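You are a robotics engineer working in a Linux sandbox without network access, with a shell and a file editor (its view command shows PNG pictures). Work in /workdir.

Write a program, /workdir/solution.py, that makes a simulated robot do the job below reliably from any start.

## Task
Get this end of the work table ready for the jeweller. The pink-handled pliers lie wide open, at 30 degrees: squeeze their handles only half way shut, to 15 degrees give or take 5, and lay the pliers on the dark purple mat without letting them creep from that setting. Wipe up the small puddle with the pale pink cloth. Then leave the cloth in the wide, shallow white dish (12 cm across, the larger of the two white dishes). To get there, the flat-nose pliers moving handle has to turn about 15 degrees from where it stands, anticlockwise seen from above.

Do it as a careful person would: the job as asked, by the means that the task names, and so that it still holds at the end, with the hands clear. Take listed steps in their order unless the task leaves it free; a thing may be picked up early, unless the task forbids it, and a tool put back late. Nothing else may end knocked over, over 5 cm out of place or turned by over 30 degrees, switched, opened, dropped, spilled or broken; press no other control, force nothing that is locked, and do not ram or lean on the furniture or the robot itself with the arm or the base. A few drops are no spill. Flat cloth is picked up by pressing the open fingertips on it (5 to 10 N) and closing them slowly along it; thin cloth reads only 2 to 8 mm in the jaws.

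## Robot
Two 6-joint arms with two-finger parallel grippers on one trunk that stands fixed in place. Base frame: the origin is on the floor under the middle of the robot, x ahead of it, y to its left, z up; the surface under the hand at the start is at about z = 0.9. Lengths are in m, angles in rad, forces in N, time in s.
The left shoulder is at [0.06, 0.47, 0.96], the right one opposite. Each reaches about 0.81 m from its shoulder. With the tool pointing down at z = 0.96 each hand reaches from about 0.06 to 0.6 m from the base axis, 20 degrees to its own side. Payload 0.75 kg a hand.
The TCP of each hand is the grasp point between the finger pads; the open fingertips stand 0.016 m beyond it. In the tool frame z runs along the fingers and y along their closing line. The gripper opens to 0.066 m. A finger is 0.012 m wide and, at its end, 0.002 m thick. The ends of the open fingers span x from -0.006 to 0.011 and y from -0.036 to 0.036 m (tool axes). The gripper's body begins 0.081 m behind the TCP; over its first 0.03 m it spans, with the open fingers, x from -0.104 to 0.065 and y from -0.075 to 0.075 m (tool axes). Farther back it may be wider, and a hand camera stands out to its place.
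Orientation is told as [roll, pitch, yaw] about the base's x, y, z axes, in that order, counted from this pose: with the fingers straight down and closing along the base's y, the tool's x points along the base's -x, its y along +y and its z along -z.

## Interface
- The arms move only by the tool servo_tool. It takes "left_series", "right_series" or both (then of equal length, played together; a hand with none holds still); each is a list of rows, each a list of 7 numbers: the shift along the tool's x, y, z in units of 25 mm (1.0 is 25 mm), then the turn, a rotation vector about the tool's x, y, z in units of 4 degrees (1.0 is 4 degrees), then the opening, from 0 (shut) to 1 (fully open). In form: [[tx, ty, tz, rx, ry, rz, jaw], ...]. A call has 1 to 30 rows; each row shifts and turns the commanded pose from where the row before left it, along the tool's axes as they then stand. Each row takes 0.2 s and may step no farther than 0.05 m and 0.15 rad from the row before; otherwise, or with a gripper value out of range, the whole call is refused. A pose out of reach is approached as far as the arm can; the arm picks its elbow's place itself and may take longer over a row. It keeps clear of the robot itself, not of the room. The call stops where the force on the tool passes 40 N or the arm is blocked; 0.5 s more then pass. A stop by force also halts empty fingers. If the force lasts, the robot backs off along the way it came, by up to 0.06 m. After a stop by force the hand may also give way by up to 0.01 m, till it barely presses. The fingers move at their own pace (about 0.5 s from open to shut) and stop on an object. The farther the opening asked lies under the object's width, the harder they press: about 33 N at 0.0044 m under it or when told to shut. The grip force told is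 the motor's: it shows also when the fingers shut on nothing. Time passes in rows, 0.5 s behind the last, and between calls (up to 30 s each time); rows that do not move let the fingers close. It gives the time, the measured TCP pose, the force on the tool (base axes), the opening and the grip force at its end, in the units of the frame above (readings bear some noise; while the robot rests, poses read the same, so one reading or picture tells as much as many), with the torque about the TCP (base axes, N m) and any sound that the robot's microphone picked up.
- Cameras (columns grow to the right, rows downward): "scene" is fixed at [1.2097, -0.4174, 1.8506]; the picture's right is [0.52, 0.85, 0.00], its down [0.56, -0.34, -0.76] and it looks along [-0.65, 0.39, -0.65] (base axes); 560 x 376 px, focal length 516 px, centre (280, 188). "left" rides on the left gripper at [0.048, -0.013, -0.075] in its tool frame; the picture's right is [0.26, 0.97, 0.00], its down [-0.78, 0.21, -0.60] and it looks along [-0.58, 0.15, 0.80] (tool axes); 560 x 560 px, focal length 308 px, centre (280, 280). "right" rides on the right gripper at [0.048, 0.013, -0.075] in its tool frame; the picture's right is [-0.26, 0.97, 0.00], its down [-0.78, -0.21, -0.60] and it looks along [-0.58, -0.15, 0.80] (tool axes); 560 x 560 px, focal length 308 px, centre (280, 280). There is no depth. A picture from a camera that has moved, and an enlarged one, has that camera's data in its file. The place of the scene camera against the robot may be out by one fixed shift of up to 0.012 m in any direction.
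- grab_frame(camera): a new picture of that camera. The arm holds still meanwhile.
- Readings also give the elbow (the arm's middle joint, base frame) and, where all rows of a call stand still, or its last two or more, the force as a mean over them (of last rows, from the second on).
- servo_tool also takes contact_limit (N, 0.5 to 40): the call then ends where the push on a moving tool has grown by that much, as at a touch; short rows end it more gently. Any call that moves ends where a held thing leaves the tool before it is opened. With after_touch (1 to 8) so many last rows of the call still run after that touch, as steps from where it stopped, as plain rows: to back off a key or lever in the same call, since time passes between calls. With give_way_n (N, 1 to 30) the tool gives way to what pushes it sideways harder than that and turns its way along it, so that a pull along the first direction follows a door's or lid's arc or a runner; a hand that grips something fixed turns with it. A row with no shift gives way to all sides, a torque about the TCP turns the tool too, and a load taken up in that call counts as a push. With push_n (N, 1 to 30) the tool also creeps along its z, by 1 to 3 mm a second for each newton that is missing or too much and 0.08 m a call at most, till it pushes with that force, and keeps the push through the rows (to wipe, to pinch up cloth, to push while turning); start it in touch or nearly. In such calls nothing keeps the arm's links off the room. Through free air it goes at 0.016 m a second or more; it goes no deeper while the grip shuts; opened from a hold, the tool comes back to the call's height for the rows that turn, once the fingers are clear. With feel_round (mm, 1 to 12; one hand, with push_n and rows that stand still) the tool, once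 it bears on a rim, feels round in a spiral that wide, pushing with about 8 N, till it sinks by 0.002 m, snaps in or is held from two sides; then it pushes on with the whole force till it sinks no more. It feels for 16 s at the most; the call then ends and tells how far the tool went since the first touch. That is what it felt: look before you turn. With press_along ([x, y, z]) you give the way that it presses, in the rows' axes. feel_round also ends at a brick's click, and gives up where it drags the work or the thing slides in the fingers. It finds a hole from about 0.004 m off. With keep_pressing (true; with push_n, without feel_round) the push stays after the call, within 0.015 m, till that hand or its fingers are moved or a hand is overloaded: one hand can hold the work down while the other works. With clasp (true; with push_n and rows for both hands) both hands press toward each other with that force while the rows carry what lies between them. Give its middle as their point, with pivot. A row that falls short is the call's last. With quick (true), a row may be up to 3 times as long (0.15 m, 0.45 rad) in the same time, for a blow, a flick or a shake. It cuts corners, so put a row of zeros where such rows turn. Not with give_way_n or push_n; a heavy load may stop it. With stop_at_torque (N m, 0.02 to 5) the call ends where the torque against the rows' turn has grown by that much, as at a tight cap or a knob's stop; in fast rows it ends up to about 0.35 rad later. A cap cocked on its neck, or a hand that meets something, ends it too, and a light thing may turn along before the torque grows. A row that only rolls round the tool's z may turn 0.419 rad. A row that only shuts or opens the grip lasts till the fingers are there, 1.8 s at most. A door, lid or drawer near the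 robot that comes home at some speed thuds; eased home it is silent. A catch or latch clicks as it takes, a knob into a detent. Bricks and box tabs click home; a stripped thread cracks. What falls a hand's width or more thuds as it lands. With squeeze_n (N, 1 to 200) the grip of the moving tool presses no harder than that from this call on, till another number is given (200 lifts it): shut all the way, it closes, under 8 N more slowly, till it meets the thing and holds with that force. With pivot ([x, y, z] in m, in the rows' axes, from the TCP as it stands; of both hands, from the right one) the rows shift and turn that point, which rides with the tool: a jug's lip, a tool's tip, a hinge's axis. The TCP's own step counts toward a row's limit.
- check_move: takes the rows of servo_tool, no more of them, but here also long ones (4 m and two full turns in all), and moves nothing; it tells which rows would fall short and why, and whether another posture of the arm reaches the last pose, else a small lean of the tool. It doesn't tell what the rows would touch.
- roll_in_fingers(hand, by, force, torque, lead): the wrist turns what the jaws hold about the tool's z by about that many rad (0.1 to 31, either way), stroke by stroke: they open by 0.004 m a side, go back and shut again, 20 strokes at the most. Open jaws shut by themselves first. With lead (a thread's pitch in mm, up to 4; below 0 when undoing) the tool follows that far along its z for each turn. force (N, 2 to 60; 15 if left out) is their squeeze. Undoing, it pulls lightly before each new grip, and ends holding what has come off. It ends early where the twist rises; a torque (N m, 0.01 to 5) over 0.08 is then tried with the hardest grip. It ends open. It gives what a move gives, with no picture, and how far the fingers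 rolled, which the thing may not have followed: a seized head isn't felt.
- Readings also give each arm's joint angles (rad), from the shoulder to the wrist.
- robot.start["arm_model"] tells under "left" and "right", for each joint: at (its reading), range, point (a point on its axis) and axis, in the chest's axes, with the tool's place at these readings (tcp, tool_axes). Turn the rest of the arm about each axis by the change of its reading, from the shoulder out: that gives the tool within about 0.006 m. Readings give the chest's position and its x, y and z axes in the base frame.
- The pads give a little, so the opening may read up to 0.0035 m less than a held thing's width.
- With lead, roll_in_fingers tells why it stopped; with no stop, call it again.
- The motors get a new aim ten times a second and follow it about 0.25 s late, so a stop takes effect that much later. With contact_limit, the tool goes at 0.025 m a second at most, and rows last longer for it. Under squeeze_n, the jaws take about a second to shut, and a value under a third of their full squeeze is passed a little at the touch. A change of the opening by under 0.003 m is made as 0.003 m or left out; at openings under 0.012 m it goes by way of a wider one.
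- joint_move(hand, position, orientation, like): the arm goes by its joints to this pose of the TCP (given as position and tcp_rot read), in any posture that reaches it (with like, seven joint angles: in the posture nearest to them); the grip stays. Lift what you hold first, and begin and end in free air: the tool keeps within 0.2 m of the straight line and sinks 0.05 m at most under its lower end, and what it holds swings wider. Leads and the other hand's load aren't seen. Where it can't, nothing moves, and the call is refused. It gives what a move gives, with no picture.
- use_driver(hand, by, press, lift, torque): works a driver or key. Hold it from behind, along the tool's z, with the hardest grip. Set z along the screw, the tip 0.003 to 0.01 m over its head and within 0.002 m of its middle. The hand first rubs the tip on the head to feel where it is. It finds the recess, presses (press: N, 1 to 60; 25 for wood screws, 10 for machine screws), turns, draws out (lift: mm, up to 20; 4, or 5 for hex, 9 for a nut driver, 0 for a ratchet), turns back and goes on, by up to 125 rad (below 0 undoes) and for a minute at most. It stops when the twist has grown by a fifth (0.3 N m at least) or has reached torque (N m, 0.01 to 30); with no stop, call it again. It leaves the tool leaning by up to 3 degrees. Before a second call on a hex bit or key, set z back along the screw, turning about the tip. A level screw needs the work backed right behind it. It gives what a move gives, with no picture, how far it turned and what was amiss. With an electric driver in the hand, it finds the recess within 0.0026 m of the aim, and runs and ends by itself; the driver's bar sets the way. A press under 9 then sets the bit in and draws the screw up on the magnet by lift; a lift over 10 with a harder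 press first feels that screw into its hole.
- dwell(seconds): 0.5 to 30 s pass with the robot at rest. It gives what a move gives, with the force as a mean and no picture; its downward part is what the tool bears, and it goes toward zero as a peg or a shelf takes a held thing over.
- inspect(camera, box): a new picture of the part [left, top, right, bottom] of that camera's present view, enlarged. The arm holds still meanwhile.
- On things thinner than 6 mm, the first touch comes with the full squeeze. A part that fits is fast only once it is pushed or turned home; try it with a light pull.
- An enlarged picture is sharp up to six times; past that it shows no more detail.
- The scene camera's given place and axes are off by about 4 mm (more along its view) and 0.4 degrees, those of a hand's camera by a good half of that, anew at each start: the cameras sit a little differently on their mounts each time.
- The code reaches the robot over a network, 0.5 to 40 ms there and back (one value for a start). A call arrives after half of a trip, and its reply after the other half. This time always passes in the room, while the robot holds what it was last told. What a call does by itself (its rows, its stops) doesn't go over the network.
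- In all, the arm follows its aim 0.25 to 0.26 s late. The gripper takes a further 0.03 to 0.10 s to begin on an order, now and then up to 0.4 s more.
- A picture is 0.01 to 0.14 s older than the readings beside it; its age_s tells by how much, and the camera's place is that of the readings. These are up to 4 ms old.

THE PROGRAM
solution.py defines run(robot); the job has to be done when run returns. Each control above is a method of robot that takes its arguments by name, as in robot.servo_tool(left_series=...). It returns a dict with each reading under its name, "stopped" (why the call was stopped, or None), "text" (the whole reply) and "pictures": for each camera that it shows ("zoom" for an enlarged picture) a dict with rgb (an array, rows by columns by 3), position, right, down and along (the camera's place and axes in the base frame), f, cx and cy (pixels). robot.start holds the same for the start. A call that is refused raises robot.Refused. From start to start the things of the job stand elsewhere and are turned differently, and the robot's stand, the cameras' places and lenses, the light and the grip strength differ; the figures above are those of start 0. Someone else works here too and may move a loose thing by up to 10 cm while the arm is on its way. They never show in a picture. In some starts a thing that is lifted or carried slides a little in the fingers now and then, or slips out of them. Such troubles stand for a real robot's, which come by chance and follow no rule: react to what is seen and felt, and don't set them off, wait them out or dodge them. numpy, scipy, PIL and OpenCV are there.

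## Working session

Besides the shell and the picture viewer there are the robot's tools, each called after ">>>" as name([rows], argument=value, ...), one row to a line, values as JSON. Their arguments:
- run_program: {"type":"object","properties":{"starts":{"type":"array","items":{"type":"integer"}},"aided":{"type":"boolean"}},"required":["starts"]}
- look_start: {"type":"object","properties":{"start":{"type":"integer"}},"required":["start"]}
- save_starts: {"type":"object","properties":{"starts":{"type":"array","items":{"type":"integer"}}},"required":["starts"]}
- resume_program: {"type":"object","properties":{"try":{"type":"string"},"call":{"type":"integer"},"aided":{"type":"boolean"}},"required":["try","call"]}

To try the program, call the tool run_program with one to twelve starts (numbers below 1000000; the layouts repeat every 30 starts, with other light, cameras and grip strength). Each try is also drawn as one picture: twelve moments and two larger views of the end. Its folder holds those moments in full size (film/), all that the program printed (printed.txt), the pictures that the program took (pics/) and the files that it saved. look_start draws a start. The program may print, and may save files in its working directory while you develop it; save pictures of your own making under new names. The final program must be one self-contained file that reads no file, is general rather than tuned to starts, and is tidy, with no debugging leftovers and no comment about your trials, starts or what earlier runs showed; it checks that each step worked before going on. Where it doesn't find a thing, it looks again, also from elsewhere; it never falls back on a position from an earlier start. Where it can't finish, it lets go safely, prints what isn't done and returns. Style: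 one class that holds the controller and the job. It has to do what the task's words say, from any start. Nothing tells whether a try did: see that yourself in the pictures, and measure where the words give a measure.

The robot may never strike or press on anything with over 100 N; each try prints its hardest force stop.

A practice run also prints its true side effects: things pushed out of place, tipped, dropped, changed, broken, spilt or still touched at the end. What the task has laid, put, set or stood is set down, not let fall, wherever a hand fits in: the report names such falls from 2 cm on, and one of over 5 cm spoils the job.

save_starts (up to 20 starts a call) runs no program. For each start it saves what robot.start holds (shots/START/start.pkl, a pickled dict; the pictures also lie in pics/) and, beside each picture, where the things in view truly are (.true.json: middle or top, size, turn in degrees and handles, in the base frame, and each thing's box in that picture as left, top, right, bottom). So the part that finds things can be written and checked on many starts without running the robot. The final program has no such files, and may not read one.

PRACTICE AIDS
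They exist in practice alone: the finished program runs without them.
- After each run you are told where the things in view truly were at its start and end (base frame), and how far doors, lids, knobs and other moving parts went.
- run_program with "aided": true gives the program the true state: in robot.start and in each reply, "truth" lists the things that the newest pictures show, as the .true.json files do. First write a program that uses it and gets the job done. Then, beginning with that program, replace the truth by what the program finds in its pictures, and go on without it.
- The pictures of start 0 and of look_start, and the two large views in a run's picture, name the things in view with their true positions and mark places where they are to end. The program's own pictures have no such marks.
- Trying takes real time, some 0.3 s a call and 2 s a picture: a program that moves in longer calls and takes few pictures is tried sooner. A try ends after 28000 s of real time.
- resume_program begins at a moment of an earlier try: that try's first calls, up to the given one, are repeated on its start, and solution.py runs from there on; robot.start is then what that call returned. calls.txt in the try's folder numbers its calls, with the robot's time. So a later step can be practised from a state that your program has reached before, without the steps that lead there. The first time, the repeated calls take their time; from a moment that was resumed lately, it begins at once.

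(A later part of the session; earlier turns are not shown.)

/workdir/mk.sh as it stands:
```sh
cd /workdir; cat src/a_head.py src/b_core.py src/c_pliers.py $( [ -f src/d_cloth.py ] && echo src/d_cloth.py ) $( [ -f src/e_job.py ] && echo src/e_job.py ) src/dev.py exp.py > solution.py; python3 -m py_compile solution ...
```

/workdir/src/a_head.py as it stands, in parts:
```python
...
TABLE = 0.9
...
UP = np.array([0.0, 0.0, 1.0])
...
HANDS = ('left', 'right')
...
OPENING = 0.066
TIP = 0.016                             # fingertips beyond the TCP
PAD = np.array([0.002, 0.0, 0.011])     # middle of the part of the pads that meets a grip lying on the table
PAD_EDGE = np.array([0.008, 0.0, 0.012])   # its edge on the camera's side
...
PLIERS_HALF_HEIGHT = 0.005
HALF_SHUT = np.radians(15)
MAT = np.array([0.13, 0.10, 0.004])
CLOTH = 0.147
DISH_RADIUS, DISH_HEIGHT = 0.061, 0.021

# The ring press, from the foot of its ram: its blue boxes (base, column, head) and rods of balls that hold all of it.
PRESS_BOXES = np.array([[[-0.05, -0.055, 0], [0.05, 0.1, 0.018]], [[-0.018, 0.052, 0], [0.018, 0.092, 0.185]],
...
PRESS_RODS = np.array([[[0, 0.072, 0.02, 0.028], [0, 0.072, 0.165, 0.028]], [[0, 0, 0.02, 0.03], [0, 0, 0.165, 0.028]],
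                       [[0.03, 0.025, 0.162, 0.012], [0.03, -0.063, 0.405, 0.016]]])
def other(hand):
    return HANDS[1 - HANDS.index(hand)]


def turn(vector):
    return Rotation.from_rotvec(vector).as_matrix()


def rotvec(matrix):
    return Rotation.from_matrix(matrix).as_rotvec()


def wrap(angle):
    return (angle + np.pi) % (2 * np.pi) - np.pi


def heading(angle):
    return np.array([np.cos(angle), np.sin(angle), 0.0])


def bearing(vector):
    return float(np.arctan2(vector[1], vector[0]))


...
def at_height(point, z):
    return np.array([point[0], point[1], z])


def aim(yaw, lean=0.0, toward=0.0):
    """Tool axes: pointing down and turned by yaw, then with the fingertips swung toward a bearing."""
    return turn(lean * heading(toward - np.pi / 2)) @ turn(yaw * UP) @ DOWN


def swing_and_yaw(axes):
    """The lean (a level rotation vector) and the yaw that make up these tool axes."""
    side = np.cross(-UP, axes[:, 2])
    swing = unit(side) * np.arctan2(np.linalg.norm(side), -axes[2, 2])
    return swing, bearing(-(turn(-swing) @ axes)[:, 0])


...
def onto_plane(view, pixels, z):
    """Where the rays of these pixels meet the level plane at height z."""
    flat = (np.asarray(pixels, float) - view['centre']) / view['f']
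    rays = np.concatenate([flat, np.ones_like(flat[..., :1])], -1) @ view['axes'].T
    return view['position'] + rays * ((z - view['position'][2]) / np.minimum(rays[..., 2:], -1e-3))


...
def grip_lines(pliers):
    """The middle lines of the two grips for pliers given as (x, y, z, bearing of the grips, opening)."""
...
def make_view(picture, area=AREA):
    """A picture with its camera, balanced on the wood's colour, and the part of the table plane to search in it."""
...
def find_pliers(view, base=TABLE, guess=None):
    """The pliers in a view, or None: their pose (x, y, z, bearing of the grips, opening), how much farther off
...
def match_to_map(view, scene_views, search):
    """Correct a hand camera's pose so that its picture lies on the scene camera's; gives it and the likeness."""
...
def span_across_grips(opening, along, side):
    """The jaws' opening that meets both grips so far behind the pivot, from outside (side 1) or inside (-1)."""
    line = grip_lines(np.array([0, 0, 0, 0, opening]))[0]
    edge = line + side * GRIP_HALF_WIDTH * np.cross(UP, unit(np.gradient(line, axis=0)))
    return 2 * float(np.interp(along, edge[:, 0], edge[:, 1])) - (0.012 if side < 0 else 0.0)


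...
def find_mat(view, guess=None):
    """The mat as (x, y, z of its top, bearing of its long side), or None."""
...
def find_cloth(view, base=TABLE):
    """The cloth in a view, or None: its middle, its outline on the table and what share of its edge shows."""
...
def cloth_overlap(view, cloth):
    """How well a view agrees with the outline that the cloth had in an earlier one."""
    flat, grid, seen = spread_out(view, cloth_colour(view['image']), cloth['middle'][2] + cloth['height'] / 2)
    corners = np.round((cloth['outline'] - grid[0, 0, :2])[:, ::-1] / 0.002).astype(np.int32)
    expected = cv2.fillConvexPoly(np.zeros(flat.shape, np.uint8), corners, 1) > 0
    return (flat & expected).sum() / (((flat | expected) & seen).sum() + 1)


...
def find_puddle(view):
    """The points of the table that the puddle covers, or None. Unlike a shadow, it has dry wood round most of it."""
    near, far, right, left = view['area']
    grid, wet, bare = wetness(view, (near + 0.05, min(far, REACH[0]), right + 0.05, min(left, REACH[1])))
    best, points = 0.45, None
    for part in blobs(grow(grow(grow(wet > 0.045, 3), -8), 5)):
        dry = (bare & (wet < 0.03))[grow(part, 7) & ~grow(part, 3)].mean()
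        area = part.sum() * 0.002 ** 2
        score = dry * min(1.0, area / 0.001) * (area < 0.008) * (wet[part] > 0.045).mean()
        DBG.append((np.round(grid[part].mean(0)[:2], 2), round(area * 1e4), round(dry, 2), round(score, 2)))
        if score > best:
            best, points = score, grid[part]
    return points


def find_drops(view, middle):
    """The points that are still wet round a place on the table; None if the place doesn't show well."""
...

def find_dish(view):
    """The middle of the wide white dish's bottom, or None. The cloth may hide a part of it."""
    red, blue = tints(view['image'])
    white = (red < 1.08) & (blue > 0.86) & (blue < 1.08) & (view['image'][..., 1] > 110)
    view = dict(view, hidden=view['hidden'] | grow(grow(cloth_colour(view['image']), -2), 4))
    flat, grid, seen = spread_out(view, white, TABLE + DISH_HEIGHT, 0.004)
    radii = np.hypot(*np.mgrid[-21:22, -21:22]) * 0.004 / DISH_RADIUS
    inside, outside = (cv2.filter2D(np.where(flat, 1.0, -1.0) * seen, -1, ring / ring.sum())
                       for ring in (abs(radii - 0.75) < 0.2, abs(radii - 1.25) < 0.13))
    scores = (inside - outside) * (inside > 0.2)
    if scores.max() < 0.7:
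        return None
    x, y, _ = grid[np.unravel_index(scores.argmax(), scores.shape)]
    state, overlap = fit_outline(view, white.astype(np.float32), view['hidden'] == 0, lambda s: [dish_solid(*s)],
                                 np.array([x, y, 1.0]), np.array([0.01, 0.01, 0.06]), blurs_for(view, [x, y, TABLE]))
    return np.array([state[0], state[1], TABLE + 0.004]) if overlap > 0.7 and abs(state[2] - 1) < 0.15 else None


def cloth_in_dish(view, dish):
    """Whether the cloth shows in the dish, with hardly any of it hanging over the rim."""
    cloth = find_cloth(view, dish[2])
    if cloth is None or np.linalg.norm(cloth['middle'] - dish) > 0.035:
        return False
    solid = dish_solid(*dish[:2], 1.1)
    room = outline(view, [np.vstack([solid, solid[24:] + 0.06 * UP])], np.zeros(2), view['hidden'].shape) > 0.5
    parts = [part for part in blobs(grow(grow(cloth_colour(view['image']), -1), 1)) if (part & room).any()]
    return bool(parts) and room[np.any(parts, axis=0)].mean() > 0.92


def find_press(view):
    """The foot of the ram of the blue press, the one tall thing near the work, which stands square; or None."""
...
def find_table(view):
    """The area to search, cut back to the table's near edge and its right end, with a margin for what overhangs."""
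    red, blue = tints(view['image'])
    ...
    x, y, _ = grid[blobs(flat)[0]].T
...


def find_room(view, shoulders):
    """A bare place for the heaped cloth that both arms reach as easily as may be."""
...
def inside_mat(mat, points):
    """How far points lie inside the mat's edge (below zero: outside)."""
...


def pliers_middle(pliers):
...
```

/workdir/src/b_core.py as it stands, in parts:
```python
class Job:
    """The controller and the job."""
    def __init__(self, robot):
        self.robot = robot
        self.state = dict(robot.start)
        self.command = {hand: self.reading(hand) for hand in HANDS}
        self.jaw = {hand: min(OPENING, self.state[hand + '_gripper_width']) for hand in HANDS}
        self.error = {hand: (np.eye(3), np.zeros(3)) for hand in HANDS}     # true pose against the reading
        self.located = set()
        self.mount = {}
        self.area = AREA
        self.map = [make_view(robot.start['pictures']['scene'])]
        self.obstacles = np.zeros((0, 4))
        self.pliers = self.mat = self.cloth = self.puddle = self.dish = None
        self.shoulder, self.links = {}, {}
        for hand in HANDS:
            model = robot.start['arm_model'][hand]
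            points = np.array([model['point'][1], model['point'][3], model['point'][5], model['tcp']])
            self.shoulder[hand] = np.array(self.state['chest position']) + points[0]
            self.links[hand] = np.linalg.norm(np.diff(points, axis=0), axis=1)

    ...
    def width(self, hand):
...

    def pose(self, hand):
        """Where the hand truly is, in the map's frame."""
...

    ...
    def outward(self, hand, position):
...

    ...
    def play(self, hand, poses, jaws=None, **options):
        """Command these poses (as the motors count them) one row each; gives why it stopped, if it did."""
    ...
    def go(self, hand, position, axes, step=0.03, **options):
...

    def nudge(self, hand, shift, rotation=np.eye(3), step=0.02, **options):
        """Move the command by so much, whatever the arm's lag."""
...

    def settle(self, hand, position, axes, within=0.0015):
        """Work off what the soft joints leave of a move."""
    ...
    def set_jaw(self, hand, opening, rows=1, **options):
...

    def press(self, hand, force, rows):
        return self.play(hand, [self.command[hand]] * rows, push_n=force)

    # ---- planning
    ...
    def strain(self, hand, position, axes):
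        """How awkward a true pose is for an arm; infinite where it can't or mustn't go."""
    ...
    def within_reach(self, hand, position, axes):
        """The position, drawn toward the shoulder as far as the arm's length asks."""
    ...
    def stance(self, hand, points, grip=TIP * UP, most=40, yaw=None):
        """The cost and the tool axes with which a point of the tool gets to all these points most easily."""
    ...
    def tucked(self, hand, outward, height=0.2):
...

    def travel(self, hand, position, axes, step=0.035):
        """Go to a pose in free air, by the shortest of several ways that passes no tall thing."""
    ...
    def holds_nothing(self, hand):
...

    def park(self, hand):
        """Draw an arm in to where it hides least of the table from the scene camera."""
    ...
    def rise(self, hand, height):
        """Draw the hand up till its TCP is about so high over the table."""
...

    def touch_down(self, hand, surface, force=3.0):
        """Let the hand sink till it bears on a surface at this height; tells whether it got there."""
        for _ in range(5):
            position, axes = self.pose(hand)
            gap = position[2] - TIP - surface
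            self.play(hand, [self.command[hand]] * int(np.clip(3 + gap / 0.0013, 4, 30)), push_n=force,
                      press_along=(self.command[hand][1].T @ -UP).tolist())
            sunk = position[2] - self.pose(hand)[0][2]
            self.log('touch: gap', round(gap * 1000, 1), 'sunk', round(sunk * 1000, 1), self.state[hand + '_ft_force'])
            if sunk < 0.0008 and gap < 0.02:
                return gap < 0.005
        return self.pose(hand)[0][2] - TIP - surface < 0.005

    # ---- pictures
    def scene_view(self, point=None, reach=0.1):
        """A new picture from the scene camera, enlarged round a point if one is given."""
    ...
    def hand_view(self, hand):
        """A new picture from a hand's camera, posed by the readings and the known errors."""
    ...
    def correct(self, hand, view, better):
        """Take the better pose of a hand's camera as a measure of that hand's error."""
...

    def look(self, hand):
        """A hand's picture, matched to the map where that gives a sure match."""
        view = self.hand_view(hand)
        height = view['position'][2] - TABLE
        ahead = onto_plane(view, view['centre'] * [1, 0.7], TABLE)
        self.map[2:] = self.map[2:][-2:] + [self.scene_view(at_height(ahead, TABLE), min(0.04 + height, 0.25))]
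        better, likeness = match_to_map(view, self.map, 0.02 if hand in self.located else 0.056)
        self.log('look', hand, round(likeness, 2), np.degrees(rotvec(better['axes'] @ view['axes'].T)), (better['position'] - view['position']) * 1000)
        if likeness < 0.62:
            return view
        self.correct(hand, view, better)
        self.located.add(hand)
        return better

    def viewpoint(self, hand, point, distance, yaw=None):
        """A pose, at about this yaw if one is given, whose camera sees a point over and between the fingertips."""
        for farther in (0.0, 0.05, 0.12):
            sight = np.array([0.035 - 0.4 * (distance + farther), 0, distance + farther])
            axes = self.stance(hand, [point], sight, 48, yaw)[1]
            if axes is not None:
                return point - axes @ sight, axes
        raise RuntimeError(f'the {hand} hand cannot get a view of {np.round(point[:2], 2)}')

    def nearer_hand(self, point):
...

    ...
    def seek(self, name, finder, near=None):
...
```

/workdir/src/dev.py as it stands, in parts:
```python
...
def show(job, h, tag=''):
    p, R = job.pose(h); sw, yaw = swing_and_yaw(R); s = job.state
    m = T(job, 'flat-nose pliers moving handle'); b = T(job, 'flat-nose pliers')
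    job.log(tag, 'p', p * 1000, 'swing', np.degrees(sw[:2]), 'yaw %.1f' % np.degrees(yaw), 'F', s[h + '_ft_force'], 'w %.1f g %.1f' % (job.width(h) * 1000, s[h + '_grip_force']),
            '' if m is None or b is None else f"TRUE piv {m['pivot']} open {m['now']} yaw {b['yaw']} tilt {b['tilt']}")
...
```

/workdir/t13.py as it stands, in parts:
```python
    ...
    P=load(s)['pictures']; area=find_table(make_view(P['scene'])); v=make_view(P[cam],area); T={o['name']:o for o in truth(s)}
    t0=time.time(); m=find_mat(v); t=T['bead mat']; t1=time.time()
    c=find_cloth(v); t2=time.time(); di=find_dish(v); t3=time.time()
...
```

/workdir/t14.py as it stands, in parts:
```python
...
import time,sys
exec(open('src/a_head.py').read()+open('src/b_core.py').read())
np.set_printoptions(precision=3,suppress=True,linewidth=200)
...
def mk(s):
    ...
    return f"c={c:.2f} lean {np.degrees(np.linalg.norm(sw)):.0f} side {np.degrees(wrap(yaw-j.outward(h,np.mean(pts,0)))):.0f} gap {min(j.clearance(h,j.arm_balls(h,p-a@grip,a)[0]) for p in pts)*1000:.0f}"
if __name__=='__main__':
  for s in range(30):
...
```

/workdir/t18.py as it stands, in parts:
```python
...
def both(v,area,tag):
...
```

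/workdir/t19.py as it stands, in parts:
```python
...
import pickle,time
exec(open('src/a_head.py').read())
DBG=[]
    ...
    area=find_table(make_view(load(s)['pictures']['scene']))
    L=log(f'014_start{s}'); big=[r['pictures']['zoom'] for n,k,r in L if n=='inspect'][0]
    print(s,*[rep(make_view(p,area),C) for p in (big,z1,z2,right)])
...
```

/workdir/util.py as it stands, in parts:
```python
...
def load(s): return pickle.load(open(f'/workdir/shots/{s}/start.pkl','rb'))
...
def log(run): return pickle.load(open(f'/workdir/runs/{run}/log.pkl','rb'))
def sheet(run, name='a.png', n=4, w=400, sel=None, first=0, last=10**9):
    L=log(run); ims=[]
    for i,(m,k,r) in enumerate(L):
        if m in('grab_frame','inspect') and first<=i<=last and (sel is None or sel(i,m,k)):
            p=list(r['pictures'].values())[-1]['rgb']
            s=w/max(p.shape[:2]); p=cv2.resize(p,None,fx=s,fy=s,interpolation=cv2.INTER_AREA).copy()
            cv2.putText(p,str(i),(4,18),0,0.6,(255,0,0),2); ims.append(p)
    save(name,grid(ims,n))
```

```bash
cd /workdir && sed -i 's/DBG.append((np.round(grid\[part\].mean(0)\[:2\], 2), round(area \* 1e4), round(dry, 2), round(score, 2)))/DBG.append((grid[part].mean(0)[:2], round(area * 1e4), round(dry, 2), round(score, 2), np.median(wet[part]), wet[part].std()))/' src/a_head.py && cat > t20.py <<'EOF'
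from util import log,load,truth,save,grid as ggrid
import pickle,time
exec(open('src/a_head.py').read())
DBG=[]
good=[];bad=[]
def rep(v,C,tag):
    DBG.clear(); p=find_puddle(v)
    for d in DBG:
        (good if np.linalg.norm(d[0]-C[:2]-[.11,-.075])<.035 else bad).append((tag,*((d[0]-C[:2])*1000).round(),*[round(float(x),3) for x in d[1:]]))
data=pickle.load(open('pud.pkl','rb'))
for s,(C,z1,z2,right) in data.items():
    area=find_table(make_view(load(s)['pictures']['scene']))
    L=log(f'014_start{s}'); big=[r['pictures']['zoom'] for n,k,r in L if n=='inspect'][0]
    for k,p in enumerate((big,z1,z2,right)): rep(make_view(p,area),C,100*(k+1)+s)
for s in range(50):
    P=load(s)['pictures']['scene']; area=find_table(make_view(P)); v=make_view(P,area); C=find_cloth(v)['middle']
    rep(v,C,s)
np.set_printoptions(precision=3,suppress=True,linewidth=200)
G=np.array(good);B=np.array(bad)
print(np.percentile(G,[0,5,50,95,100],axis=0)); print(B[B[:,5]>0.35])
EOF
python3 t20.py
```

```text
[[  0.     89.    -93.     16.      0.55    0.54    0.051   0.004]
 [  4.45  101.    -91.     17.45    0.6     0.59    0.072   0.01 ]
 [ 44.5   112.    -75.     28.      0.75    0.74    0.085   0.013]
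 [426.95  118.    -60.     31.      0.835   0.83    0.108   0.02 ]
 [447.    121.    -57.     32.      0.87    0.86    0.11    0.022]]
[[ 107.      24.     135.       7.       1.       0.66     0.112    0.023]
 [ 109.     219.     269.      21.       0.45     0.45     0.12     0.023]
 [   0.      32.     124.       8.       1.       0.81     0.111    0.022]
 [   2.     129.    -232.       9.       0.65     0.54     0.111    0.027]
 [   2.      32.     124.       7.       1.       0.69     0.112    0.022]
 [   4.      34.     123.       8.       1.       0.75     0.109    0.024]
 [   5.      33.     125.       8.       1.       0.76     0.114    0.023]
 [   8.      31.     124.       8.       1.       0.74     0.113    0.024]
 [   9.     234.     287.       9.       0.42     0.36     0.12     0.025]
 [   9.      32.     124.       7.       1.       0.68     0.11     0.021]
 [  10.     288.     -38.      18.       0.59     0.57     0.109    0.026]
 [  10.      31.     124.       9.       1.       0.87     0.104    0.025]
 [  13.      31.     124.       8.       1.       0.76     0.11     0.025]
 [  15.      32.     125.       8.       1.       0.77     0.109    0.023]
 [  19.      31.     121.       8.       1.       0.74     0.11     0.024]
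 [  20.     223.     281.      26.       0.49     0.48     0.12     0.025]
 [  21.     167.    -369.      12.       0.54     0.53     0.12     0.018]
 [  21.     230.    -370.      10.       0.51     0.49     0.119    0.016]
 [  21.     278.    -370.       9.       0.48     0.41     0.12     0.016]
 [  22.      33.     123.       7.       1.       0.72     0.102    0.023]
 [  25.     222.     288.      18.       0.91     0.89     0.113    0.026]
 [  25.     296.     -33.      13.       0.67     0.66     0.115    0.024]
 [  25.      30.     128.       9.       0.99     0.89     0.109    0.024]
 [  27.     221.     278.      12.       0.36     0.36     0.119    0.025]
 [  27.      33.     123.       8.       0.96     0.77     0.11     0.024]
 [  30.     268.     -24.      14.       0.49     0.43     0.095    0.032]
 [  30.      29.     124.       8.       1.       0.76     0.109    0.024]
 [  30.     139.    -203.       7.       0.71     0.51     0.108    0.024]
 [  32.      32.     124.       8.       1.       0.76     0.11     0.023]
 [  33.      32.     124.       8.       1.       0.78     0.111    0.023]
 [  37.     245.     288.      14.       0.43     0.43     0.118    0.025]
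 [  38.      33.     124.       8.       1.       0.76     0.114    0.022]
 [  40.       9.     124.       7.       0.88     0.65     0.112    0.023]
 [  43.      34.     124.       8.       1.       0.8      0.11     0.024]
 [  44.      34.     124.       7.       1.       0.72     0.111    0.022]
 [  45.      31.     125.       8.       1.       0.77     0.108    0.025]
 [  47.      32.     124.       7.       1.       0.73     0.111    0.023]
 [  49.      32.     123.       8.       0.99     0.74     0.109    0.024]]
```

```bash
cd /workdir && python3 - <<'EOF'
s=open('src/a_head.py').read()
s=s.replace("score = dry * min(1.0, area / 0.001) * (area < 0.008) * (wet[part] > 0.045).mean()","score = dry * min(1.0, area / 0.0018) ** 2 * (area < 0.008) * ((wet[part] > 0.04) & (wet[part] < 0.119)).mean()")
s=s.replace("best, points = 0.45, None","best, points = 0.38, None")
open('src/a_head.py','w').write(s)
EOF
sed -i 's/B\[:,5\]>0.35/B[:,5]>0.2/' t20.py; python3 t20.py
```

```text
[[  0.     89.    -93.     16.      0.55    0.41    0.051   0.004]
 [  4.45  101.    -91.     17.45    0.6     0.544   0.072   0.01 ]
 [ 44.5   112.    -75.     28.      0.75    0.745   0.085   0.013]
 [426.95  118.    -60.     31.      0.835   0.835   0.108   0.02 ]
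 [447.    121.    -57.     32.      0.87    0.87    0.11    0.022]]
[[ 10.    288.    -38.     18.      0.59    0.42    0.109   0.026]
 [ 25.    222.    288.     18.      0.91    0.55    0.113   0.026]
 [ 30.    268.    -24.     14.      0.49    0.21    0.095   0.032]]
```

```bash
cd /workdir && python3 - <<'EOF'
s=open('src/a_head.py').read()
import re
s=re.sub(r"\n *DBG.append.*","",s)
old=s[s.index('def find_dish(view):'):s.index('def cloth_in_dish(view, dish):')]
new=old.replace("def find_dish(view):","def find_dish(view, near=None):").replace(
"    scores = (inside - outside) * (inside > 0.2)\n",
"    scores = (inside - outside) * (inside > 0.2)\n    if near is not None:\n        scores *= np.linalg.norm((grid - near)[..., :2], axis=-1) < 0.125\n").replace("overlap > 0.7 and","overlap > 0.78 and")
s=s.replace(old,new)
open('src/a_head.py','w').write(s)

s=open('src/b_core.py').read()
old=s[s.index('    def look(self, hand):'):s.index('    def viewpoint(')]
new='''    def look(self, hand):
        """A hand's picture, matched to the map where that gives a sure and plausible match."""
        view = self.hand_view(hand)
        height = view['position'][2] - TABLE
        ahead = onto_plane(view, view['centre'] * [1, 0.7], TABLE)
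        self.map[2:] = self.map[2:][-2:] + [self.scene_view(at_height(ahead, TABLE), min(0.04 + height, 0.25))]
        better, likeness = match_to_map(view, self.map, 0.024 if hand in self.located else 0.056)
        before = self.error[hand]
        self.correct(hand, view, better)
        rotation, shift = self.error[hand]
        sure = likeness > 0.56 and np.linalg.norm(rotvec(rotation)) < 0.16 and (abs(shift) < [0.045, 0.045, 0.02]).all()
        if hand in self.located and likeness < 0.7:
            sure = sure and np.linalg.norm(rotvec(rotation @ before[0].T)) < 0.08 and np.linalg.norm(shift - before[1]) < 0.018
        self.log('look', hand, round(likeness, 2), sure, 'error', np.degrees(rotvec(rotation)), shift * 1000)
        if not sure:
            self.error[hand] = before
            return view
        self.located.add(hand)
        return better

'''
s=s.replace(old,new)
s=s.replace('''    def press(self, hand, force, rows):
        return self.play(hand, [self.command[hand]] * rows, push_n=force)
''','''    def pushing(self, hand, force):
        """The options of a move during which the hand bears straight down with this force."""
        return {'push_n': force, 'press_along': (self.command[hand][1].T @ -UP).tolist()}

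    def slide(self, hand, points, force, step=0.008):
        """Draw the fingertips over the table through these points, bearing down on it."""
        position, axes = self.pose(hand)
        way = np.vstack([position + TIP * axes[:, 2], *points]) * [1, 1, 0]
        shifts = [p - way[0] for a, b in zip(way, way[1:])
                  for p in np.linspace(a, b, 2 + int(np.linalg.norm(b - a) / step))[1:]]
        for part in np.array_split(np.diff([np.zeros(3)] + shifts, axis=0), len(shifts) // 30 + 1):
            position, axes = self.command[hand]
            if self.play(hand, [(position + shift, axes) for shift in np.cumsum(part, 0)], **self.pushing(hand, force)):
                return False
        return True
''')
s=s.replace('''            self.play(hand, [self.command[hand]] * int(np.clip(3 + gap / 0.0013, 4, 30)), push_n=force,
                      press_along=(self.command[hand][1].T @ -UP).tolist())
''','''            self.play(hand, [self.command[hand]] * int(np.clip(3 + gap / 0.0013, 4, 30)), **self.pushing(hand, force))
''')
s=s.replace("            gap = position[2] - TIP - surface\n","            gap = position[2] + TIP * axes[2, 2] - surface\n")
s=s.replace('''                return gap < 0.005
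        return self.pose(hand)[0][2] - TIP - surface < 0.005
''','''                break
        return gap - sunk < 0.006
''')
open('src/b_core.py','w').write(s)
EOF
cat > src/c_pliers.py <<'EOF'

    # ---- the pliers

    def surface_under(self, pliers):
        return self.mat[2] if inside_mat(self.mat, pliers_middle(pliers)) > 0 else TABLE

    def see_pliers(self, hand, matched=True):
        """Find the pliers in a hand's picture; their size in it also tells the hand's height."""
        view = self.look(hand) if matched else self.hand_view(hand)
        surface = self.surface_under(self.pliers)
        found = find_pliers(view, surface, np.r_[self.pliers[:2], surface + PLIERS_HALF_HEIGHT, self.pliers[3:]])
        if found is None or found['overlap'] < 0.85:
            anew = find_pliers(view, surface)
            if anew is not None and (found is None or anew['overlap'] > found['overlap']):
                found = anew
        self.log('   pliers', found and (found['pose'] * [1000, 1000, 1000, 57.3, 57.3], round(found['scale'], 3), round(found['overlap'], 2), round(found['shown'], 2)), TP(self))
        if found is None:
            return False
        self.pliers = found['pose']
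        if found['shown'] > 0.5:
            pivot = self.pliers[:3]
            self.correct(hand, view, dict(view, position=pivot + (view['position'] - pivot) * found['scale']))
        return True

    def view_pliers(self, hand, yaw):
        """Bring a hand's camera over the pliers and look, following them if they have been moved."""
        self.rise(hand, 0.055)
        self.set_jaw(hand, OPENING)
        for _ in range(3):
            middle = self.pliers[:3] + 0.04 * heading(self.pliers[3])
            if self.travel(hand, *self.viewpoint(hand, middle, 0.085, yaw)) or not self.see_pliers(hand):
                return False
            if np.linalg.norm(self.pliers[:3] + 0.04 * heading(self.pliers[3]) - middle) < 0.025:
                break
        return True

    def plan_setting(self, hand):
        """The pose that has the fingertips outside the grips (inside, if these are too far shut), or None."""
        along = self.pliers[3]
        spot = self.pliers[:3] + (0.026 if self.pliers[4] > HALF_SHUT else 0.046) * heading(along)
        options = []
        for skew in np.radians([0, 4, -4, 8, -8, 12, -12]):
            for pitch in np.radians(np.arange(-27, 28, 3)):
                axes = aim(along + np.pi + skew, pitch, along + skew)
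                position = spot - axes @ PAD_EDGE
                cost = self.strain(hand, position + 0.012 * UP, axes) + abs(pitch) + 2 * abs(skew)
                options.append((cost, position, axes))
        best = min(options, key=lambda option: option[0])
        return None if best[0] == np.inf else best[1:]

    def plan_grip(self, hand):
        """The pose for a grip on one handle from which the pliers can be laid on the mat, or None."""
        options = []
        for line in grip_lines(self.pliers):
            chord = line[-1] - line[0]
            spot, along = (line[2] + line[0] + 0.39 * chord) / 2, bearing(chord)
            for flip in (np.pi, 0.0):
                for pitch in np.radians(np.arange(-36, 37, 4)):
                    for roll in np.radians([0, 4, -4, 8, -8]):
                        axes = turn(roll * heading(along)) @ aim(along + flip, pitch, along)
                        position = spot - axes @ PAD
                        cost = self.strain(hand, position + 0.012 * UP, axes) + abs(pitch) + 3 * abs(roll)
                        options.append((cost + 0.3 * (flip == 0), position, axes))
        plans = [(cost + self.plan_laying(hand, position, axes)[0], position, axes)
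                 for cost, position, axes in sorted(options, key=lambda option: option[0])[:30]]
        best = min(plans, key=lambda plan: plan[0])
        return None if best[0] == np.inf else best[1:]

    def plan_laying(self, hand, position, axes):
        """For a hand that holds the pliers at this pose: the cost of laying them along the middle of the mat,
        and the poses of the hand and of the pliers then."""
        middle, plans = at_height(self.mat, self.mat[2] + PLIERS_HALF_HEIGHT), []
        for off in (0, 0.15, -0.15, 0.3, -0.3, 0.6, -0.6, 1.0, -1.0):
            for along in self.mat[3] + off + np.array([0, np.pi]):
                angle = wrap(along - self.pliers[3])
                rotation = turn(angle * UP)
                moved, moved_axes = middle + rotation @ (position - pliers_middle(self.pliers)), rotation @ axes
                swing = abs(wrap(swing_and_yaw(moved_axes)[1] - self.outward(hand, moved))
                            - wrap(swing_and_yaw(axes)[1] - self.outward(hand, position)))
                plans.append((2 * abs(off) + 0.08 * swing + self.strain(hand, moved + 0.02 * UP, moved_axes),
                              moved, moved_axes,
                              np.r_[middle + rotation @ (self.pliers[:3] - pliers_middle(self.pliers)), along, self.pliers[4]]))
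        return min(plans, key=lambda plan: plan[0])

    def plan_drawing(self, hand):
        """The pose that has the fingertips between the handles, or None."""
        spot = self.pliers[:3] + 0.05 * heading(self.pliers[3])
        axes = self.stance(hand, [spot + 0.012 * UP], PAD, 52)[1]
        return None if axes is None else (spot - axes @ PAD, axes)

    def close_in(self, hand, plan, opening):
        """Bring the fingertips down at the pliers, planning anew at each look; gives the last planned pose or None."""
        step = plan(hand)
        if step is None or not self.view_pliers(hand, swing_and_yaw(step[1])[1]):
            return None
        for height in (0.035, 0.035, 0.035, 0.016, 0.016, 0.016):
            step = plan(hand)
            if step is None:
                return None
            goal, axes = step[0] + height * UP, step[1]
            position, now = self.pose(hand)
            aside, askew = np.linalg.norm((position - goal)[:2]), np.linalg.norm(rotvec(axes @ now.T))
            if height > 0.02 and aside < 0.012 and askew < 0.1 and position[2] < goal[2] + 0.02:
                continue
            if height < 0.02 and aside < 0.003 and askew < 0.05 and position[2] < goal[2] + 0.008:
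                break
            if aside > 0.03 or askew > 0.3:
                self.rise(hand, 0.06)
                self.travel(hand, self.within_reach(hand, at_height(goal, TABLE + 0.07), axes), axes)
            goal = self.within_reach(hand, goal, axes)
            self.go(hand, goal, axes, step=0.015)
            self.settle(hand, goal, axes, 0.0015 if height < 0.02 else 0.004)
            show(self, hand, 'close_in')
            if not self.see_pliers(hand, matched=False):
                return None
        step = plan(hand)
        if step is None or np.linalg.norm((self.pose(hand)[0] - step[0])[:2]) > 0.012:
            return None
        self.settle(hand, at_height(step[0], self.pose(hand)[0][2]), step[1])
        self.set_jaw(hand, opening)
        landed = self.touch_down(hand, self.surface_under(self.pliers))
        show(self, hand, f'landed {landed}')
        return step if landed else None

    def set_opening(self, hand):
        """Work the handles to half shut, a little at a time: squeeze them, or spread them if they have gone too far."""
        way = 1 if self.pliers[4] > HALF_SHUT else -1
        clear = OPENING if way > 0 else 0.012
        if self.close_in(hand, self.plan_setting, clear) is None:
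            return
        first, slack = None, 0.0
        for _ in range(7):
            if not self.see_pliers(hand, matched=False):
                break
            opening = self.pliers[4]
            first = opening if first is None else first
            left = way * (opening - HALF_SHUT)
            if left < np.radians(1.2):
                break
            position, axes = self.pose(hand)
            along = (position + axes @ PAD_EDGE - self.pliers[:3]) @ heading(self.pliers[3])
            touching = way * (first - opening) > np.radians(1.5)
            if touching:
                slack = self.width(hand) - span_across_grips(opening, along, way)
            target = span_across_grips(HALF_SHUT + way * (0 if touching else min(left + 0.05, 0.16)), along, way) + slack
            if not touching:
                target = way * min(way * target, way * self.width(hand) - 0.0032)
            elif way * (self.width(hand) - target) < 0.0032:
                self.set_jaw(hand, self.width(hand) + way * 0.0045)
            self.log('   along', round(along * 1000, 1), 'slack', round(slack * 1000, 1), 'target', round(target * 1000, 1))
            self.set_jaw(hand, float(np.clip(target, 0.012, OPENING)))
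            show(self, hand, 'squeezed')
        self.set_jaw(hand, clear)

    def draw_pliers_nearer(self, hand):
        """Slide pliers that lie too far off for a grip toward the arm."""
        if self.close_in(hand, self.plan_drawing, 0.0) is not None:
            position, axes = self.pose(hand)
            shift = -0.07 * heading(self.outward(hand, position))
            self.slide(hand, [position + TIP * axes[:, 2] + shift], 1.5, 0.005)
            self.pliers[:3] += 0.5 * shift
            show(self, hand, 'drawn')

    def see_mat(self, hand):
        """Find the mat again from where a hand is; tells whether it could."""
        mat = find_mat(self.hand_view(hand), self.mat)
        self.log('   mat by hand', None if mat is None else mat * [1000, 1000, 1000, 57.3], TM(self))
        if mat is None:
            mat = find_mat(self.scene_view(self.mat[:3], 0.2), self.mat)
            self.log('   mat by scene', None if mat is None else mat * [1000, 1000, 1000, 57.3])
        if mat is not None:
            self.mat = mat
        return mat is not None

    def carry_pliers(self, hand):
        """Take the pliers by one handle, which leaves their joint unloaded, and set them down on the mat."""
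        step = self.close_in(hand, self.plan_grip, 0.034)
        if step is None:
            return
        self.set_jaw(hand, 0.019, rows=3)
        self.set_jaw(hand, 0.0, rows=6)
        show(self, hand, 'gripped')
        if 0.006 < self.width(hand) < 0.018:
            position, axes = self.pose(hand)
            held, lying = (at_height(step[0], position[2]), axes), self.pliers
            lost = self.go(hand, self.within_reach(hand, position + 0.032 * UP, axes), axes, step=0.008)
            show(self, hand, 'lifted')
            for _ in range(3):
                cost, goal, goal_axes, laid = self.plan_laying(hand, *held)
                if lost or cost == np.inf or np.linalg.norm((goal - self.pose(hand)[0])[:2]) < 0.015:
                    break
                lost = self.go(hand, goal + 0.027 * UP, goal_axes, step=0.012) or self.holds_nothing(hand)
                show(self, hand, 'over')
                lying = laid
                self.see_mat(hand)
            if not lost and not self.holds_nothing(hand):
                if cost < np.inf:
                    self.settle(hand, goal + 0.018 * UP, goal_axes, 0.003)
                    lying = laid
                self.touch_down(hand, self.surface_under(lying), 2.0)
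                show(self, hand, 'set')
            self.pliers = lying
        self.set_jaw(hand, 0.032, rows=4)
        show(self, hand, 'open')

    def pliers_on_mat(self):
        ends = [line[-1] for line in grip_lines(self.pliers)] + [self.pliers[:3] - 0.04 * heading(self.pliers[3])]
        return inside_mat(self.mat, pliers_middle(self.pliers)) > 0.03 and inside_mat(self.mat, ends).min() > -0.022

    def tend_pliers(self):
        """Squeeze the pliers half shut and lay them on the mat, till a close look shows both."""
        self.mat = self.seek('mat', find_mat, self.mat)
        self.pliers = self.seek('pliers', find_pliers, self.pliers)['pose']
        hand, seen = self.nearer_hand(self.mat), False
        for _ in range(12):
            off = np.degrees(abs(self.pliers[4] - HALF_SHUT))
            self.log('TEND', seen, round(off, 1), self.pliers_on_mat())
            if off > (3.7 if self.pliers_on_mat() else 2.6):
                (self.set_opening if self.plan_setting(hand) else self.draw_pliers_nearer)(hand)
            elif not self.pliers_on_mat():
                (self.carry_pliers if self.plan_grip(hand) else self.draw_pliers_nearer)(hand)
            elif seen:
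                return
            seen = self.view_pliers(hand, swing_and_yaw(self.pose(hand)[1])[1])
            if not seen:
                self.pliers = self.seek('pliers', find_pliers, self.pliers)['pose']
            if not seen or inside_mat(self.mat, pliers_middle(self.pliers)) > -0.03 and not self.see_mat(hand):
                self.mat, seen = self.seek('mat', find_mat, self.mat), False
        raise RuntimeError('the pliers could not be brought half shut onto the mat')
EOF
cat >> src/dev.py <<'EOF'
def TP(j):
    m = T(j, 'flat-nose pliers moving handle'); b = T(j, 'flat-nose pliers')
    return '' if m is None or b is None else f"TRUE {m['pivot']} open {m['now']} yaw {b['yaw']} tilt {b['tilt']}"
def TM(j):
    m = T(j, 'bead mat', 'yaw')
    return '' if m is None else f"TRUE {m.get('centre') or m.get('top')} {m['yaw']}"
EOF
cat > t21.py <<'EOF'
exec(open('t14.py').read().split("if __name__")[0].replace("open('src/b_core.py').read()","open('src/b_core.py').read()+open('src/c_pliers.py').read()"))
def d(j,st): return 'NONE' if st is None else f"lean {np.degrees(np.linalg.norm(swing_and_yaw(st[1])[0])):.0f} yaw {np.degrees(wrap(swing_and_yaw(st[1])[1]-j.outward('right',st[0]))):.0f}"
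for s in range(30):
    j,T,C=mk(s); m=T['flat-nose pliers moving handle']; b=T['flat-nose pliers']; t=T['bead mat']
    v=j.map[0]; j.mat=find_mat(v); j.pliers=find_pliers(v)['pose']; t0=time.time()
    a=j.plan_setting('right'); j.pliers[4]=HALF_SHUT; t1=time.time(); g=j.plan_grip('right'); t2=time.time()
    print(s,np.round(j.pliers[:2],2),round(np.degrees(j.pliers[3])),'set',d(j,a),'| grip',d(j,g),'| lay',g and (round(j.plan_laying('right',*g)[0],2),d(j,j.plan_laying('right',*g)[1:3])),'| draw',d(j,j.plan_drawing('right')),f'{t1-t0:.2f} {t2-t1:.2f}')
EOF
python3 t21.py
```

```text
0 [ 0.5  -0.07] 128 set lean 27 yaw -108 | grip lean 4 yaw -80 | lay (0.01, 'lean 4 yaw -90') | draw lean 16 yaw -0 0.07 0.65
1 [ 0.53 -0.16] 39 set lean 12 yaw -166 | grip lean 16 yaw 169 | lay (0.05, 'lean 16 yaw 135') | draw lean 20 yaw 0 0.06 0.58
2 [ 0.51 -0.1 ] 86 set lean 21 yaw -134 | grip lean 28 yaw -153 | lay (0.04, 'lean 28 yaw -123') | draw lean 24 yaw 0 0.06 0.59
3 [ 0.5  -0.17] 103 set lean 0 yaw -113 | grip lean 0 yaw -97 | lay (0.11, 'lean 0 yaw -21') | draw lean 4 yaw 0 0.06 0.55
4 [ 0.48 -0.26] 46 set lean 0 yaw -161 | grip lean 0 yaw -145 | lay (0.19, 'lean 0 yaw -6') | draw lean 0 yaw 0 0.06 0.55
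5 [ 0.51 -0.18] 75 set lean 3 yaw -140 | grip lean 4 yaw -124 | lay (0.15, 'lean 4 yaw -20') | draw lean 8 yaw 0 0.06 0.56
6 [ 0.52 -0.16] 142 set lean 0 yaw -73 | grip lean 0 yaw -56 | lay (0.06, 'lean 0 yaw -12') | draw lean 0 yaw 0 0.07 0.59
7 [ 0.51 -0.2 ] 144 set lean 0 yaw -69 | grip lean 0 yaw -51 | lay (0.13, 'lean 0 yaw -143') | draw lean 0 yaw 0 0.06 0.76
8 [ 0.51 -0.18] 110 set lean 0 yaw -105 | grip lean 0 yaw -89 | lay (0.05, 'lean 0 yaw -127') | draw lean 4 yaw 0 0.07 0.61
9 [ 0.56 -0.21] 47 set lean 12 yaw -161 | grip lean 20 yaw -145 | lay (0.18, 'lean 20 yaw -12') | draw lean 20 yaw 0 0.06 0.55
10 [ 0.49 -0.18] 75 set lean 0 yaw -140 | grip lean 0 yaw -125 | lay (0.13, 'lean 0 yaw -33') | draw lean 4 yaw 0 0.06 0.56
11 [ 0.52 -0.08] 110 set lean 27 yaw -119 | grip lean 36 yaw -131 | lay (0.04, 'lean 36 yaw -163') | draw lean 24 yaw 0 0.07 0.58
12 [ 0.47 -0.19] 22 set lean 0 yaw 168 | grip lean 0 yaw 152 | lay (0.06, 'lean 0 yaw 109') | draw lean 4 yaw 0 0.07 0.55
13 [ 0.5  -0.12] 69 set lean 12 yaw -150 | grip lean 16 yaw -134 | lay (0.04, 'lean 16 yaw -102') | draw lean 16 yaw 0 0.07 0.57
14 [ 0.52 -0.17] 90 set lean 9 yaw -124 | grip lean 0 yaw -109 | lay (0.01, 'lean 0 yaw -99') | draw lean 12 yaw 0 0.06 0.56
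15 [ 0.5  -0.09] 74 set lean 18 yaw -148 | grip lean 24 yaw -166 | lay (0.17, 'lean 24 yaw -46') | draw lean 24 yaw 0 0.07 0.58
16 [ 0.57 -0.24] 127 set lean 0 yaw -80 | grip lean 0 yaw -63 | lay (0.11, 'lean 0 yaw -141') | draw lean 4 yaw 0 0.07 0.56
17 [ 0.5 -0.1] 75 set lean 18 yaw -145 | grip lean 24 yaw -164 | lay (0.14, 'lean 24 yaw -64') | draw lean 24 yaw 0 0.06 0.58
18 [ 0.51 -0.14] 23 set lean 12 yaw 167 | grip lean 16 yaw 151 | lay (0.15, 'lean 16 yaw 42') | draw lean 20 yaw 0 0.06 0.63
19 [ 0.5  -0.09] 75 set lean 18 yaw -147 | grip lean 24 yaw -165 | lay (0.14, 'lean 24 yaw -62') | draw lean 24 yaw 0 0.06 0.56
20 [ 0.5  -0.18] 75 set lean 0 yaw -139 | grip lean 0 yaw -124 | lay (0.13, 'lean 0 yaw -27') | draw lean 8 yaw -0 0.06 0.55
21 [ 0.49 -0.07] 48 set lean 18 yaw -166 | grip lean 24 yaw -158 | lay (0.14, 'lean 24 yaw -56') | draw lean 24 yaw 0 0.06 0.56
22 [ 0.49 -0.08] 97 set lean 21 yaw -126 | grip lean 28 yaw -145 | lay (0.09, 'lean 28 yaw -78') | draw lean 20 yaw 0 0.06 0.55
23 [ 0.51 -0.19] 75 set lean 0 yaw -137 | grip lean 0 yaw -122 | lay (0.06, 'lean 0 yaw -77') | draw lean 8 yaw 0 0.06 0.55
24 [ 0.5  -0.24] 75 set lean 0 yaw -135 | grip lean 0 yaw -119 | lay (0.05, 'lean 0 yaw -152') | draw lean 0 yaw 0 0.06 0.55
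25 [ 0.48 -0.14] 24 set lean 3 yaw 167 | grip lean 8 yaw 150 | lay (0.17, 'lean 8 yaw 28') | draw lean 12 yaw 0 0.06 0.55
26 [ 0.48 -0.14] 66 set lean 6 yaw -153 | grip lean 8 yaw -137 | lay (0.01, 'lean 8 yaw -144') | draw lean 12 yaw 0 0.06 0.55
27 [ 0.5  -0.17] 37 set lean 6 yaw -169 | grip lean 8 yaw -161 | lay (0.07, 'lean 8 yaw -111') | draw lean 12 yaw -0 0.06 0.59
28 [ 0.49 -0.18] 88 set lean 0 yaw -127 | grip lean 0 yaw -112 | lay (0.18, 'lean 0 yaw 19') | draw lean 4 yaw 0 0.06 0.56
29 [ 0.48 -0.24] 75 set lean 0 yaw -136 | grip lean 0 yaw -155 | lay (0.04, 'lean 0 yaw -128') | draw lean 0 yaw 0 0.07 0.83
```

```bash
cd /workdir && cat > src/d_cloth.py <<'EOF'

    # ---- the cloth

    def holder(self):
        return next((hand for hand in HANDS if not self.holds_nothing(hand)), None)

    def whole_cloth(self, view):
        """The cloth in a view that shows most of its edge, on whatever it lies; or None."""
        cloth = find_cloth(view)
        if cloth is not None and self.dish is not None and np.linalg.norm(cloth['middle'] - self.dish) < DISH_RADIUS:
            cloth = find_cloth(view, self.dish[2])
        self.log('   cloth', cloth and (cloth['middle'] * 1000, round(cloth['shown'], 2), round(cloth['height'] * 1000)), TC(self))
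        return cloth if cloth is not None and cloth['shown'] > 0.6 else None

    def upright_over(self, hand, spot):
        """The cost and the tool axes for taking up or putting down the cloth at a spot."""
        return self.stance(hand, [spot + 0.01 * UP, spot + HANG * UP], most=60)

    def pinch_cloth(self, hand):
        """Press the open fingertips on the middle of the cloth, shut them slowly and lift it."""
        self.rise(hand, 0.08)
        self.set_jaw(hand, OPENING)
        for _ in range(3):
            spot = self.cloth['middle']
            self.travel(hand, *self.viewpoint(hand, spot, 0.16))
            cloth = self.whole_cloth(self.look(hand))
            if cloth is None:
                return
            self.cloth = cloth
            if np.linalg.norm(cloth['middle'] - spot) < 0.04:
                break
        spot = self.cloth['middle']
        axes = self.upright_over(hand, spot)[1]
        if axes is None:
            return
        hover = spot + (0.025 + self.cloth['height']) * UP - TIP * axes[:, 2]
        self.travel(hand, hover, axes, step=0.02)
        self.settle(hand, hover, axes, 0.004)
        overlap = cloth_overlap(self.hand_view(hand), self.cloth)
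        self.log('   overlap', round(overlap, 2), TC(self)); show(self, hand, 'hover')
        if overlap < 0.6:
            self.rise(hand, 0.1)
            return
        if self.cloth['height'] > 0.02:
            self.set_jaw(hand, 0.046)
        self.touch_down(hand, spot[2])
        self.play(hand, [self.command[hand]] * 4, **self.pushing(hand, 7))
        self.set_jaw(hand, 0.0, rows=12, **self.pushing(hand, 7))
        show(self, hand, 'pinched')
        self.rise(hand, HANG + TIP)
        show(self, hand, 'lifted')

    def hang_over(self, hand, spot):
        """Bring the hanging cloth over a spot."""
        axes = self.upright_over(hand, spot)[1]
        if axes is None:
            raise RuntimeError(f'the {hand} hand cannot reach {np.round(spot[:2], 2)}')
        position = spot + HANG * UP - TIP * axes[:, 2]
        if not self.travel(hand, position, axes, step=0.025):
            self.settle(hand, position, axes, 0.004)

    def put_cloth_down(self, hand, spot):
        """Lower the hanging cloth till it lies in a heap, let it go and draw the hand back."""
        axes = self.pose(hand)[1]
        position = spot + 0.034 * UP - TIP * axes[:, 2]
        self.go(hand, position, axes, step=0.008)
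        self.settle(hand, position, axes, 0.004)
        show(self, hand, 'lowered')
        self.set_jaw(hand, 0.04, rows=6)
        self.nudge(hand, 0.04 * UP - 0.04 * axes[:, 2], step=0.01)
        self.cloth = dict(self.cloth, middle=spot)
        self.park(hand)

    def take_cloth(self, hand):
        """Get the cloth into this hand, by way of the other hand and the table if need be."""
        for _ in range(8):
            holder = self.holder()
            if holder == hand:
                return
            if holder is not None:
                self.hang_over(holder, self.room)
                if self.holder():
                    self.put_cloth_down(holder, self.room)
            self.cloth = self.seek('cloth', self.whole_cloth, self.cloth and self.cloth['middle'])
            picker = hand if self.upright_over(hand, self.cloth['middle'])[0] < 1.1 else self.nearer_hand(self.cloth['middle'])
            self.park(other(picker))
            self.pinch_cloth(picker)
        raise RuntimeError('the cloth cannot be picked up')

    def wiping_stance(self, hand, wet):
        return self.stance(hand, [wet.mean(0) + 0.02 * heading(k * np.pi / 2) for k in range(4)], most=48)

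    def wipe(self, hand, wet):
        """Set the cloth down beside the wet place, slide it in and rub in circles."""
        middle, axes = wet.mean(0), self.wiping_stance(hand, wet)[1]
        if axes is None:
            raise RuntimeError('the puddle is out of reach')
        side = bearing(self.cloth['middle'] - middle)
        start = middle + 0.075 * heading(side)
        self.travel(hand, start + HANG * UP - TIP * axes[:, 2], axes, step=0.02)
        if self.holder() and not self.go(hand, start + 0.02 * UP - TIP * axes[:, 2], axes, step=0.01):
            self.touch_down(hand, TABLE)
            show(self, hand, 'wipe start')
            circles = [middle + 0.02 * heading(side + np.pi + k * np.pi / 4) for k in range(17)]
            self.slide(hand, circles + [middle + 0.03 * heading(side)], 4)
            show(self, hand, 'wipe end')
        self.rise(hand, HANG + TIP)
        self.cloth = dict(self.cloth, middle=start)

    def drops(self, view):
        return find_drops(view, self.puddle.mean(0))

    def dry_table(self):
        """Wipe up the puddle, and again what a look shows to be left of it."""
        wet = self.puddle
        for _ in range(4):
            costs = {hand: self.wiping_stance(hand, wet)[0] for hand in HANDS}
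            hand = self.nearer_hand(self.dish)
            hand = hand if costs[hand] < 0.7 else min(HANDS, key=costs.get)
            self.log('wipe costs', costs)
            self.take_cloth(hand)
            self.wipe(hand, wet)
            if self.holder():
                self.hang_over(hand, self.room)
            wet = self.seek('place of the puddle', self.drops, self.puddle.mean(0))
            self.log('DROPS', len(wet) * 0.04, wet.mean(0) * 1000 if len(wet) else '')
            if len(wet) < DROPS:
                return
        raise RuntimeError('the table is still wet')

    def near_dish(self, view):
        dish = find_dish(view, self.dish)
        self.log('   dish', None if dish is None else dish * 1000, TD(self))
        return dish

    def stow_cloth(self):
        """Lay the cloth in the dish, till a look with the hands clear shows it there."""
        for _ in range(4):
            hand = self.nearer_hand(self.dish)
            self.take_cloth(hand)
            for _ in range(3):
                dish = self.dish
                self.hang_over(hand, dish)
                self.near_dish(self.hand_view(hand))
                again = self.near_dish(self.scene_view(dish, 0.19))
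                if again is None and self.holder():
                    self.hang_over(hand, self.room)
                    self.dish = self.seek('dish', self.near_dish, dish)
                    self.hang_over(hand, self.dish)
                    break
                self.dish = dish if again is None else again
                if np.linalg.norm(self.dish - dish) < 0.012:
                    break
            if self.holder():
                self.put_cloth_down(hand, self.dish)
            if self.cloth_stowed():
                return
        raise RuntimeError('the cloth does not lie well in the dish')

    def cloth_stowed(self):
        def judge(view):
            dish = self.near_dish(view)
            return None if dish is None else (dish, cloth_in_dish(view, dish))

        self.dish, inside = self.seek('dish', judge, self.dish)
        self.log('STOWED', inside, TC(self))
        return inside
EOF
python3 - <<'EOF'
s=open('/workdir/src/a_head.py').read()
s=s.replace("CLOTH = 0.147\n","CLOTH = 0.147\nHANG = 0.125                            # height of the fingertips at which the pinched cloth hangs clear of the dish\nDROPS = 30                              # so many wet points, 2 mm apart, are no more than a few drops\n")
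open('/workdir/src/a_head.py','w').write(s)
s=open('/workdir/src/b_core.py').read()
s=s.replace("self.pliers = self.mat = self.cloth = self.puddle = self.dish = None","self.pliers = self.mat = self.cloth = self.puddle = self.dish = self.room = None")
open('/workdir/src/b_core.py','w').write(s)
EOF
cat > src/e_job.py <<'EOF'

    # ---- the job

    def survey(self):
        """Draw the arms in, map the table and find the press, which the arms have to keep clear of."""
        self.area = find_table(self.map[0])
        for hand in HANDS:
            self.park(hand)
            self.set_jaw(hand, OPENING)
        self.map = [self.scene_view()]
        self.map.append(self.scene_view(np.array([0.47, 0.0, TABLE]), 0.26))
        press = find_press(self.map[0])
        for outward in (-0.9, -0.4, -0.1, -0.6):
            if press is None:
                self.travel('left', self.tucked('left', outward, 0.24)[0], aim(outward, 0.2, outward))
                press = find_press(self.look('left'))
        if press is None:
            raise RuntimeError('the press, which stands in the way of the left arm, cannot be found')
        self.obstacles = np.vstack([np.linspace(*rod, 10) for rod in PRESS_RODS]) + np.r_[press, 0]
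        self.log('press', press * 1000)
        self.park('left')

    def survey_cloth(self):
        for hand in HANDS:
            self.park(hand)
        self.puddle = self.seek('puddle', find_puddle)
        self.dish = self.seek('dish', find_dish)
        self.map[2:] = [self.scene_view(np.array([0.47, 0.0, TABLE]), 0.26)]
        self.room = find_room(self.scene_view(), list(self.shoulder.values()))
        self.log('puddle', self.puddle.mean(0) * 1000, len(self.puddle) * 0.04, 'dish', self.dish * 1000, 'room', self.room * 1000)
EOF
cat >> src/dev.py <<'EOF'
def TC(j):
    m = T(j, 'polishing cloth', 'name')
    return '' if m is None else f"TRUE {m.get('centre') or m.get('top')} {m.get('size')}"
def TD(j):
    m = T(j, 'drip dish', 'name')
    return '' if m is None else f"TRUE {m.get('centre') or m.get('top')}"
EOF
cat > exp.py <<'EOF'
def main(robot):
    j = Job(robot)
    j.survey()
    j.ckpt('survey')
    j.tend_pliers()
    j.survey_cloth()
    j.ckpt('pliers')
    j.dry_table()
    j.ckpt('dry')
    j.stow_cloth()
EOF
sh mk.sh && echo ok
```

```text
ok
```

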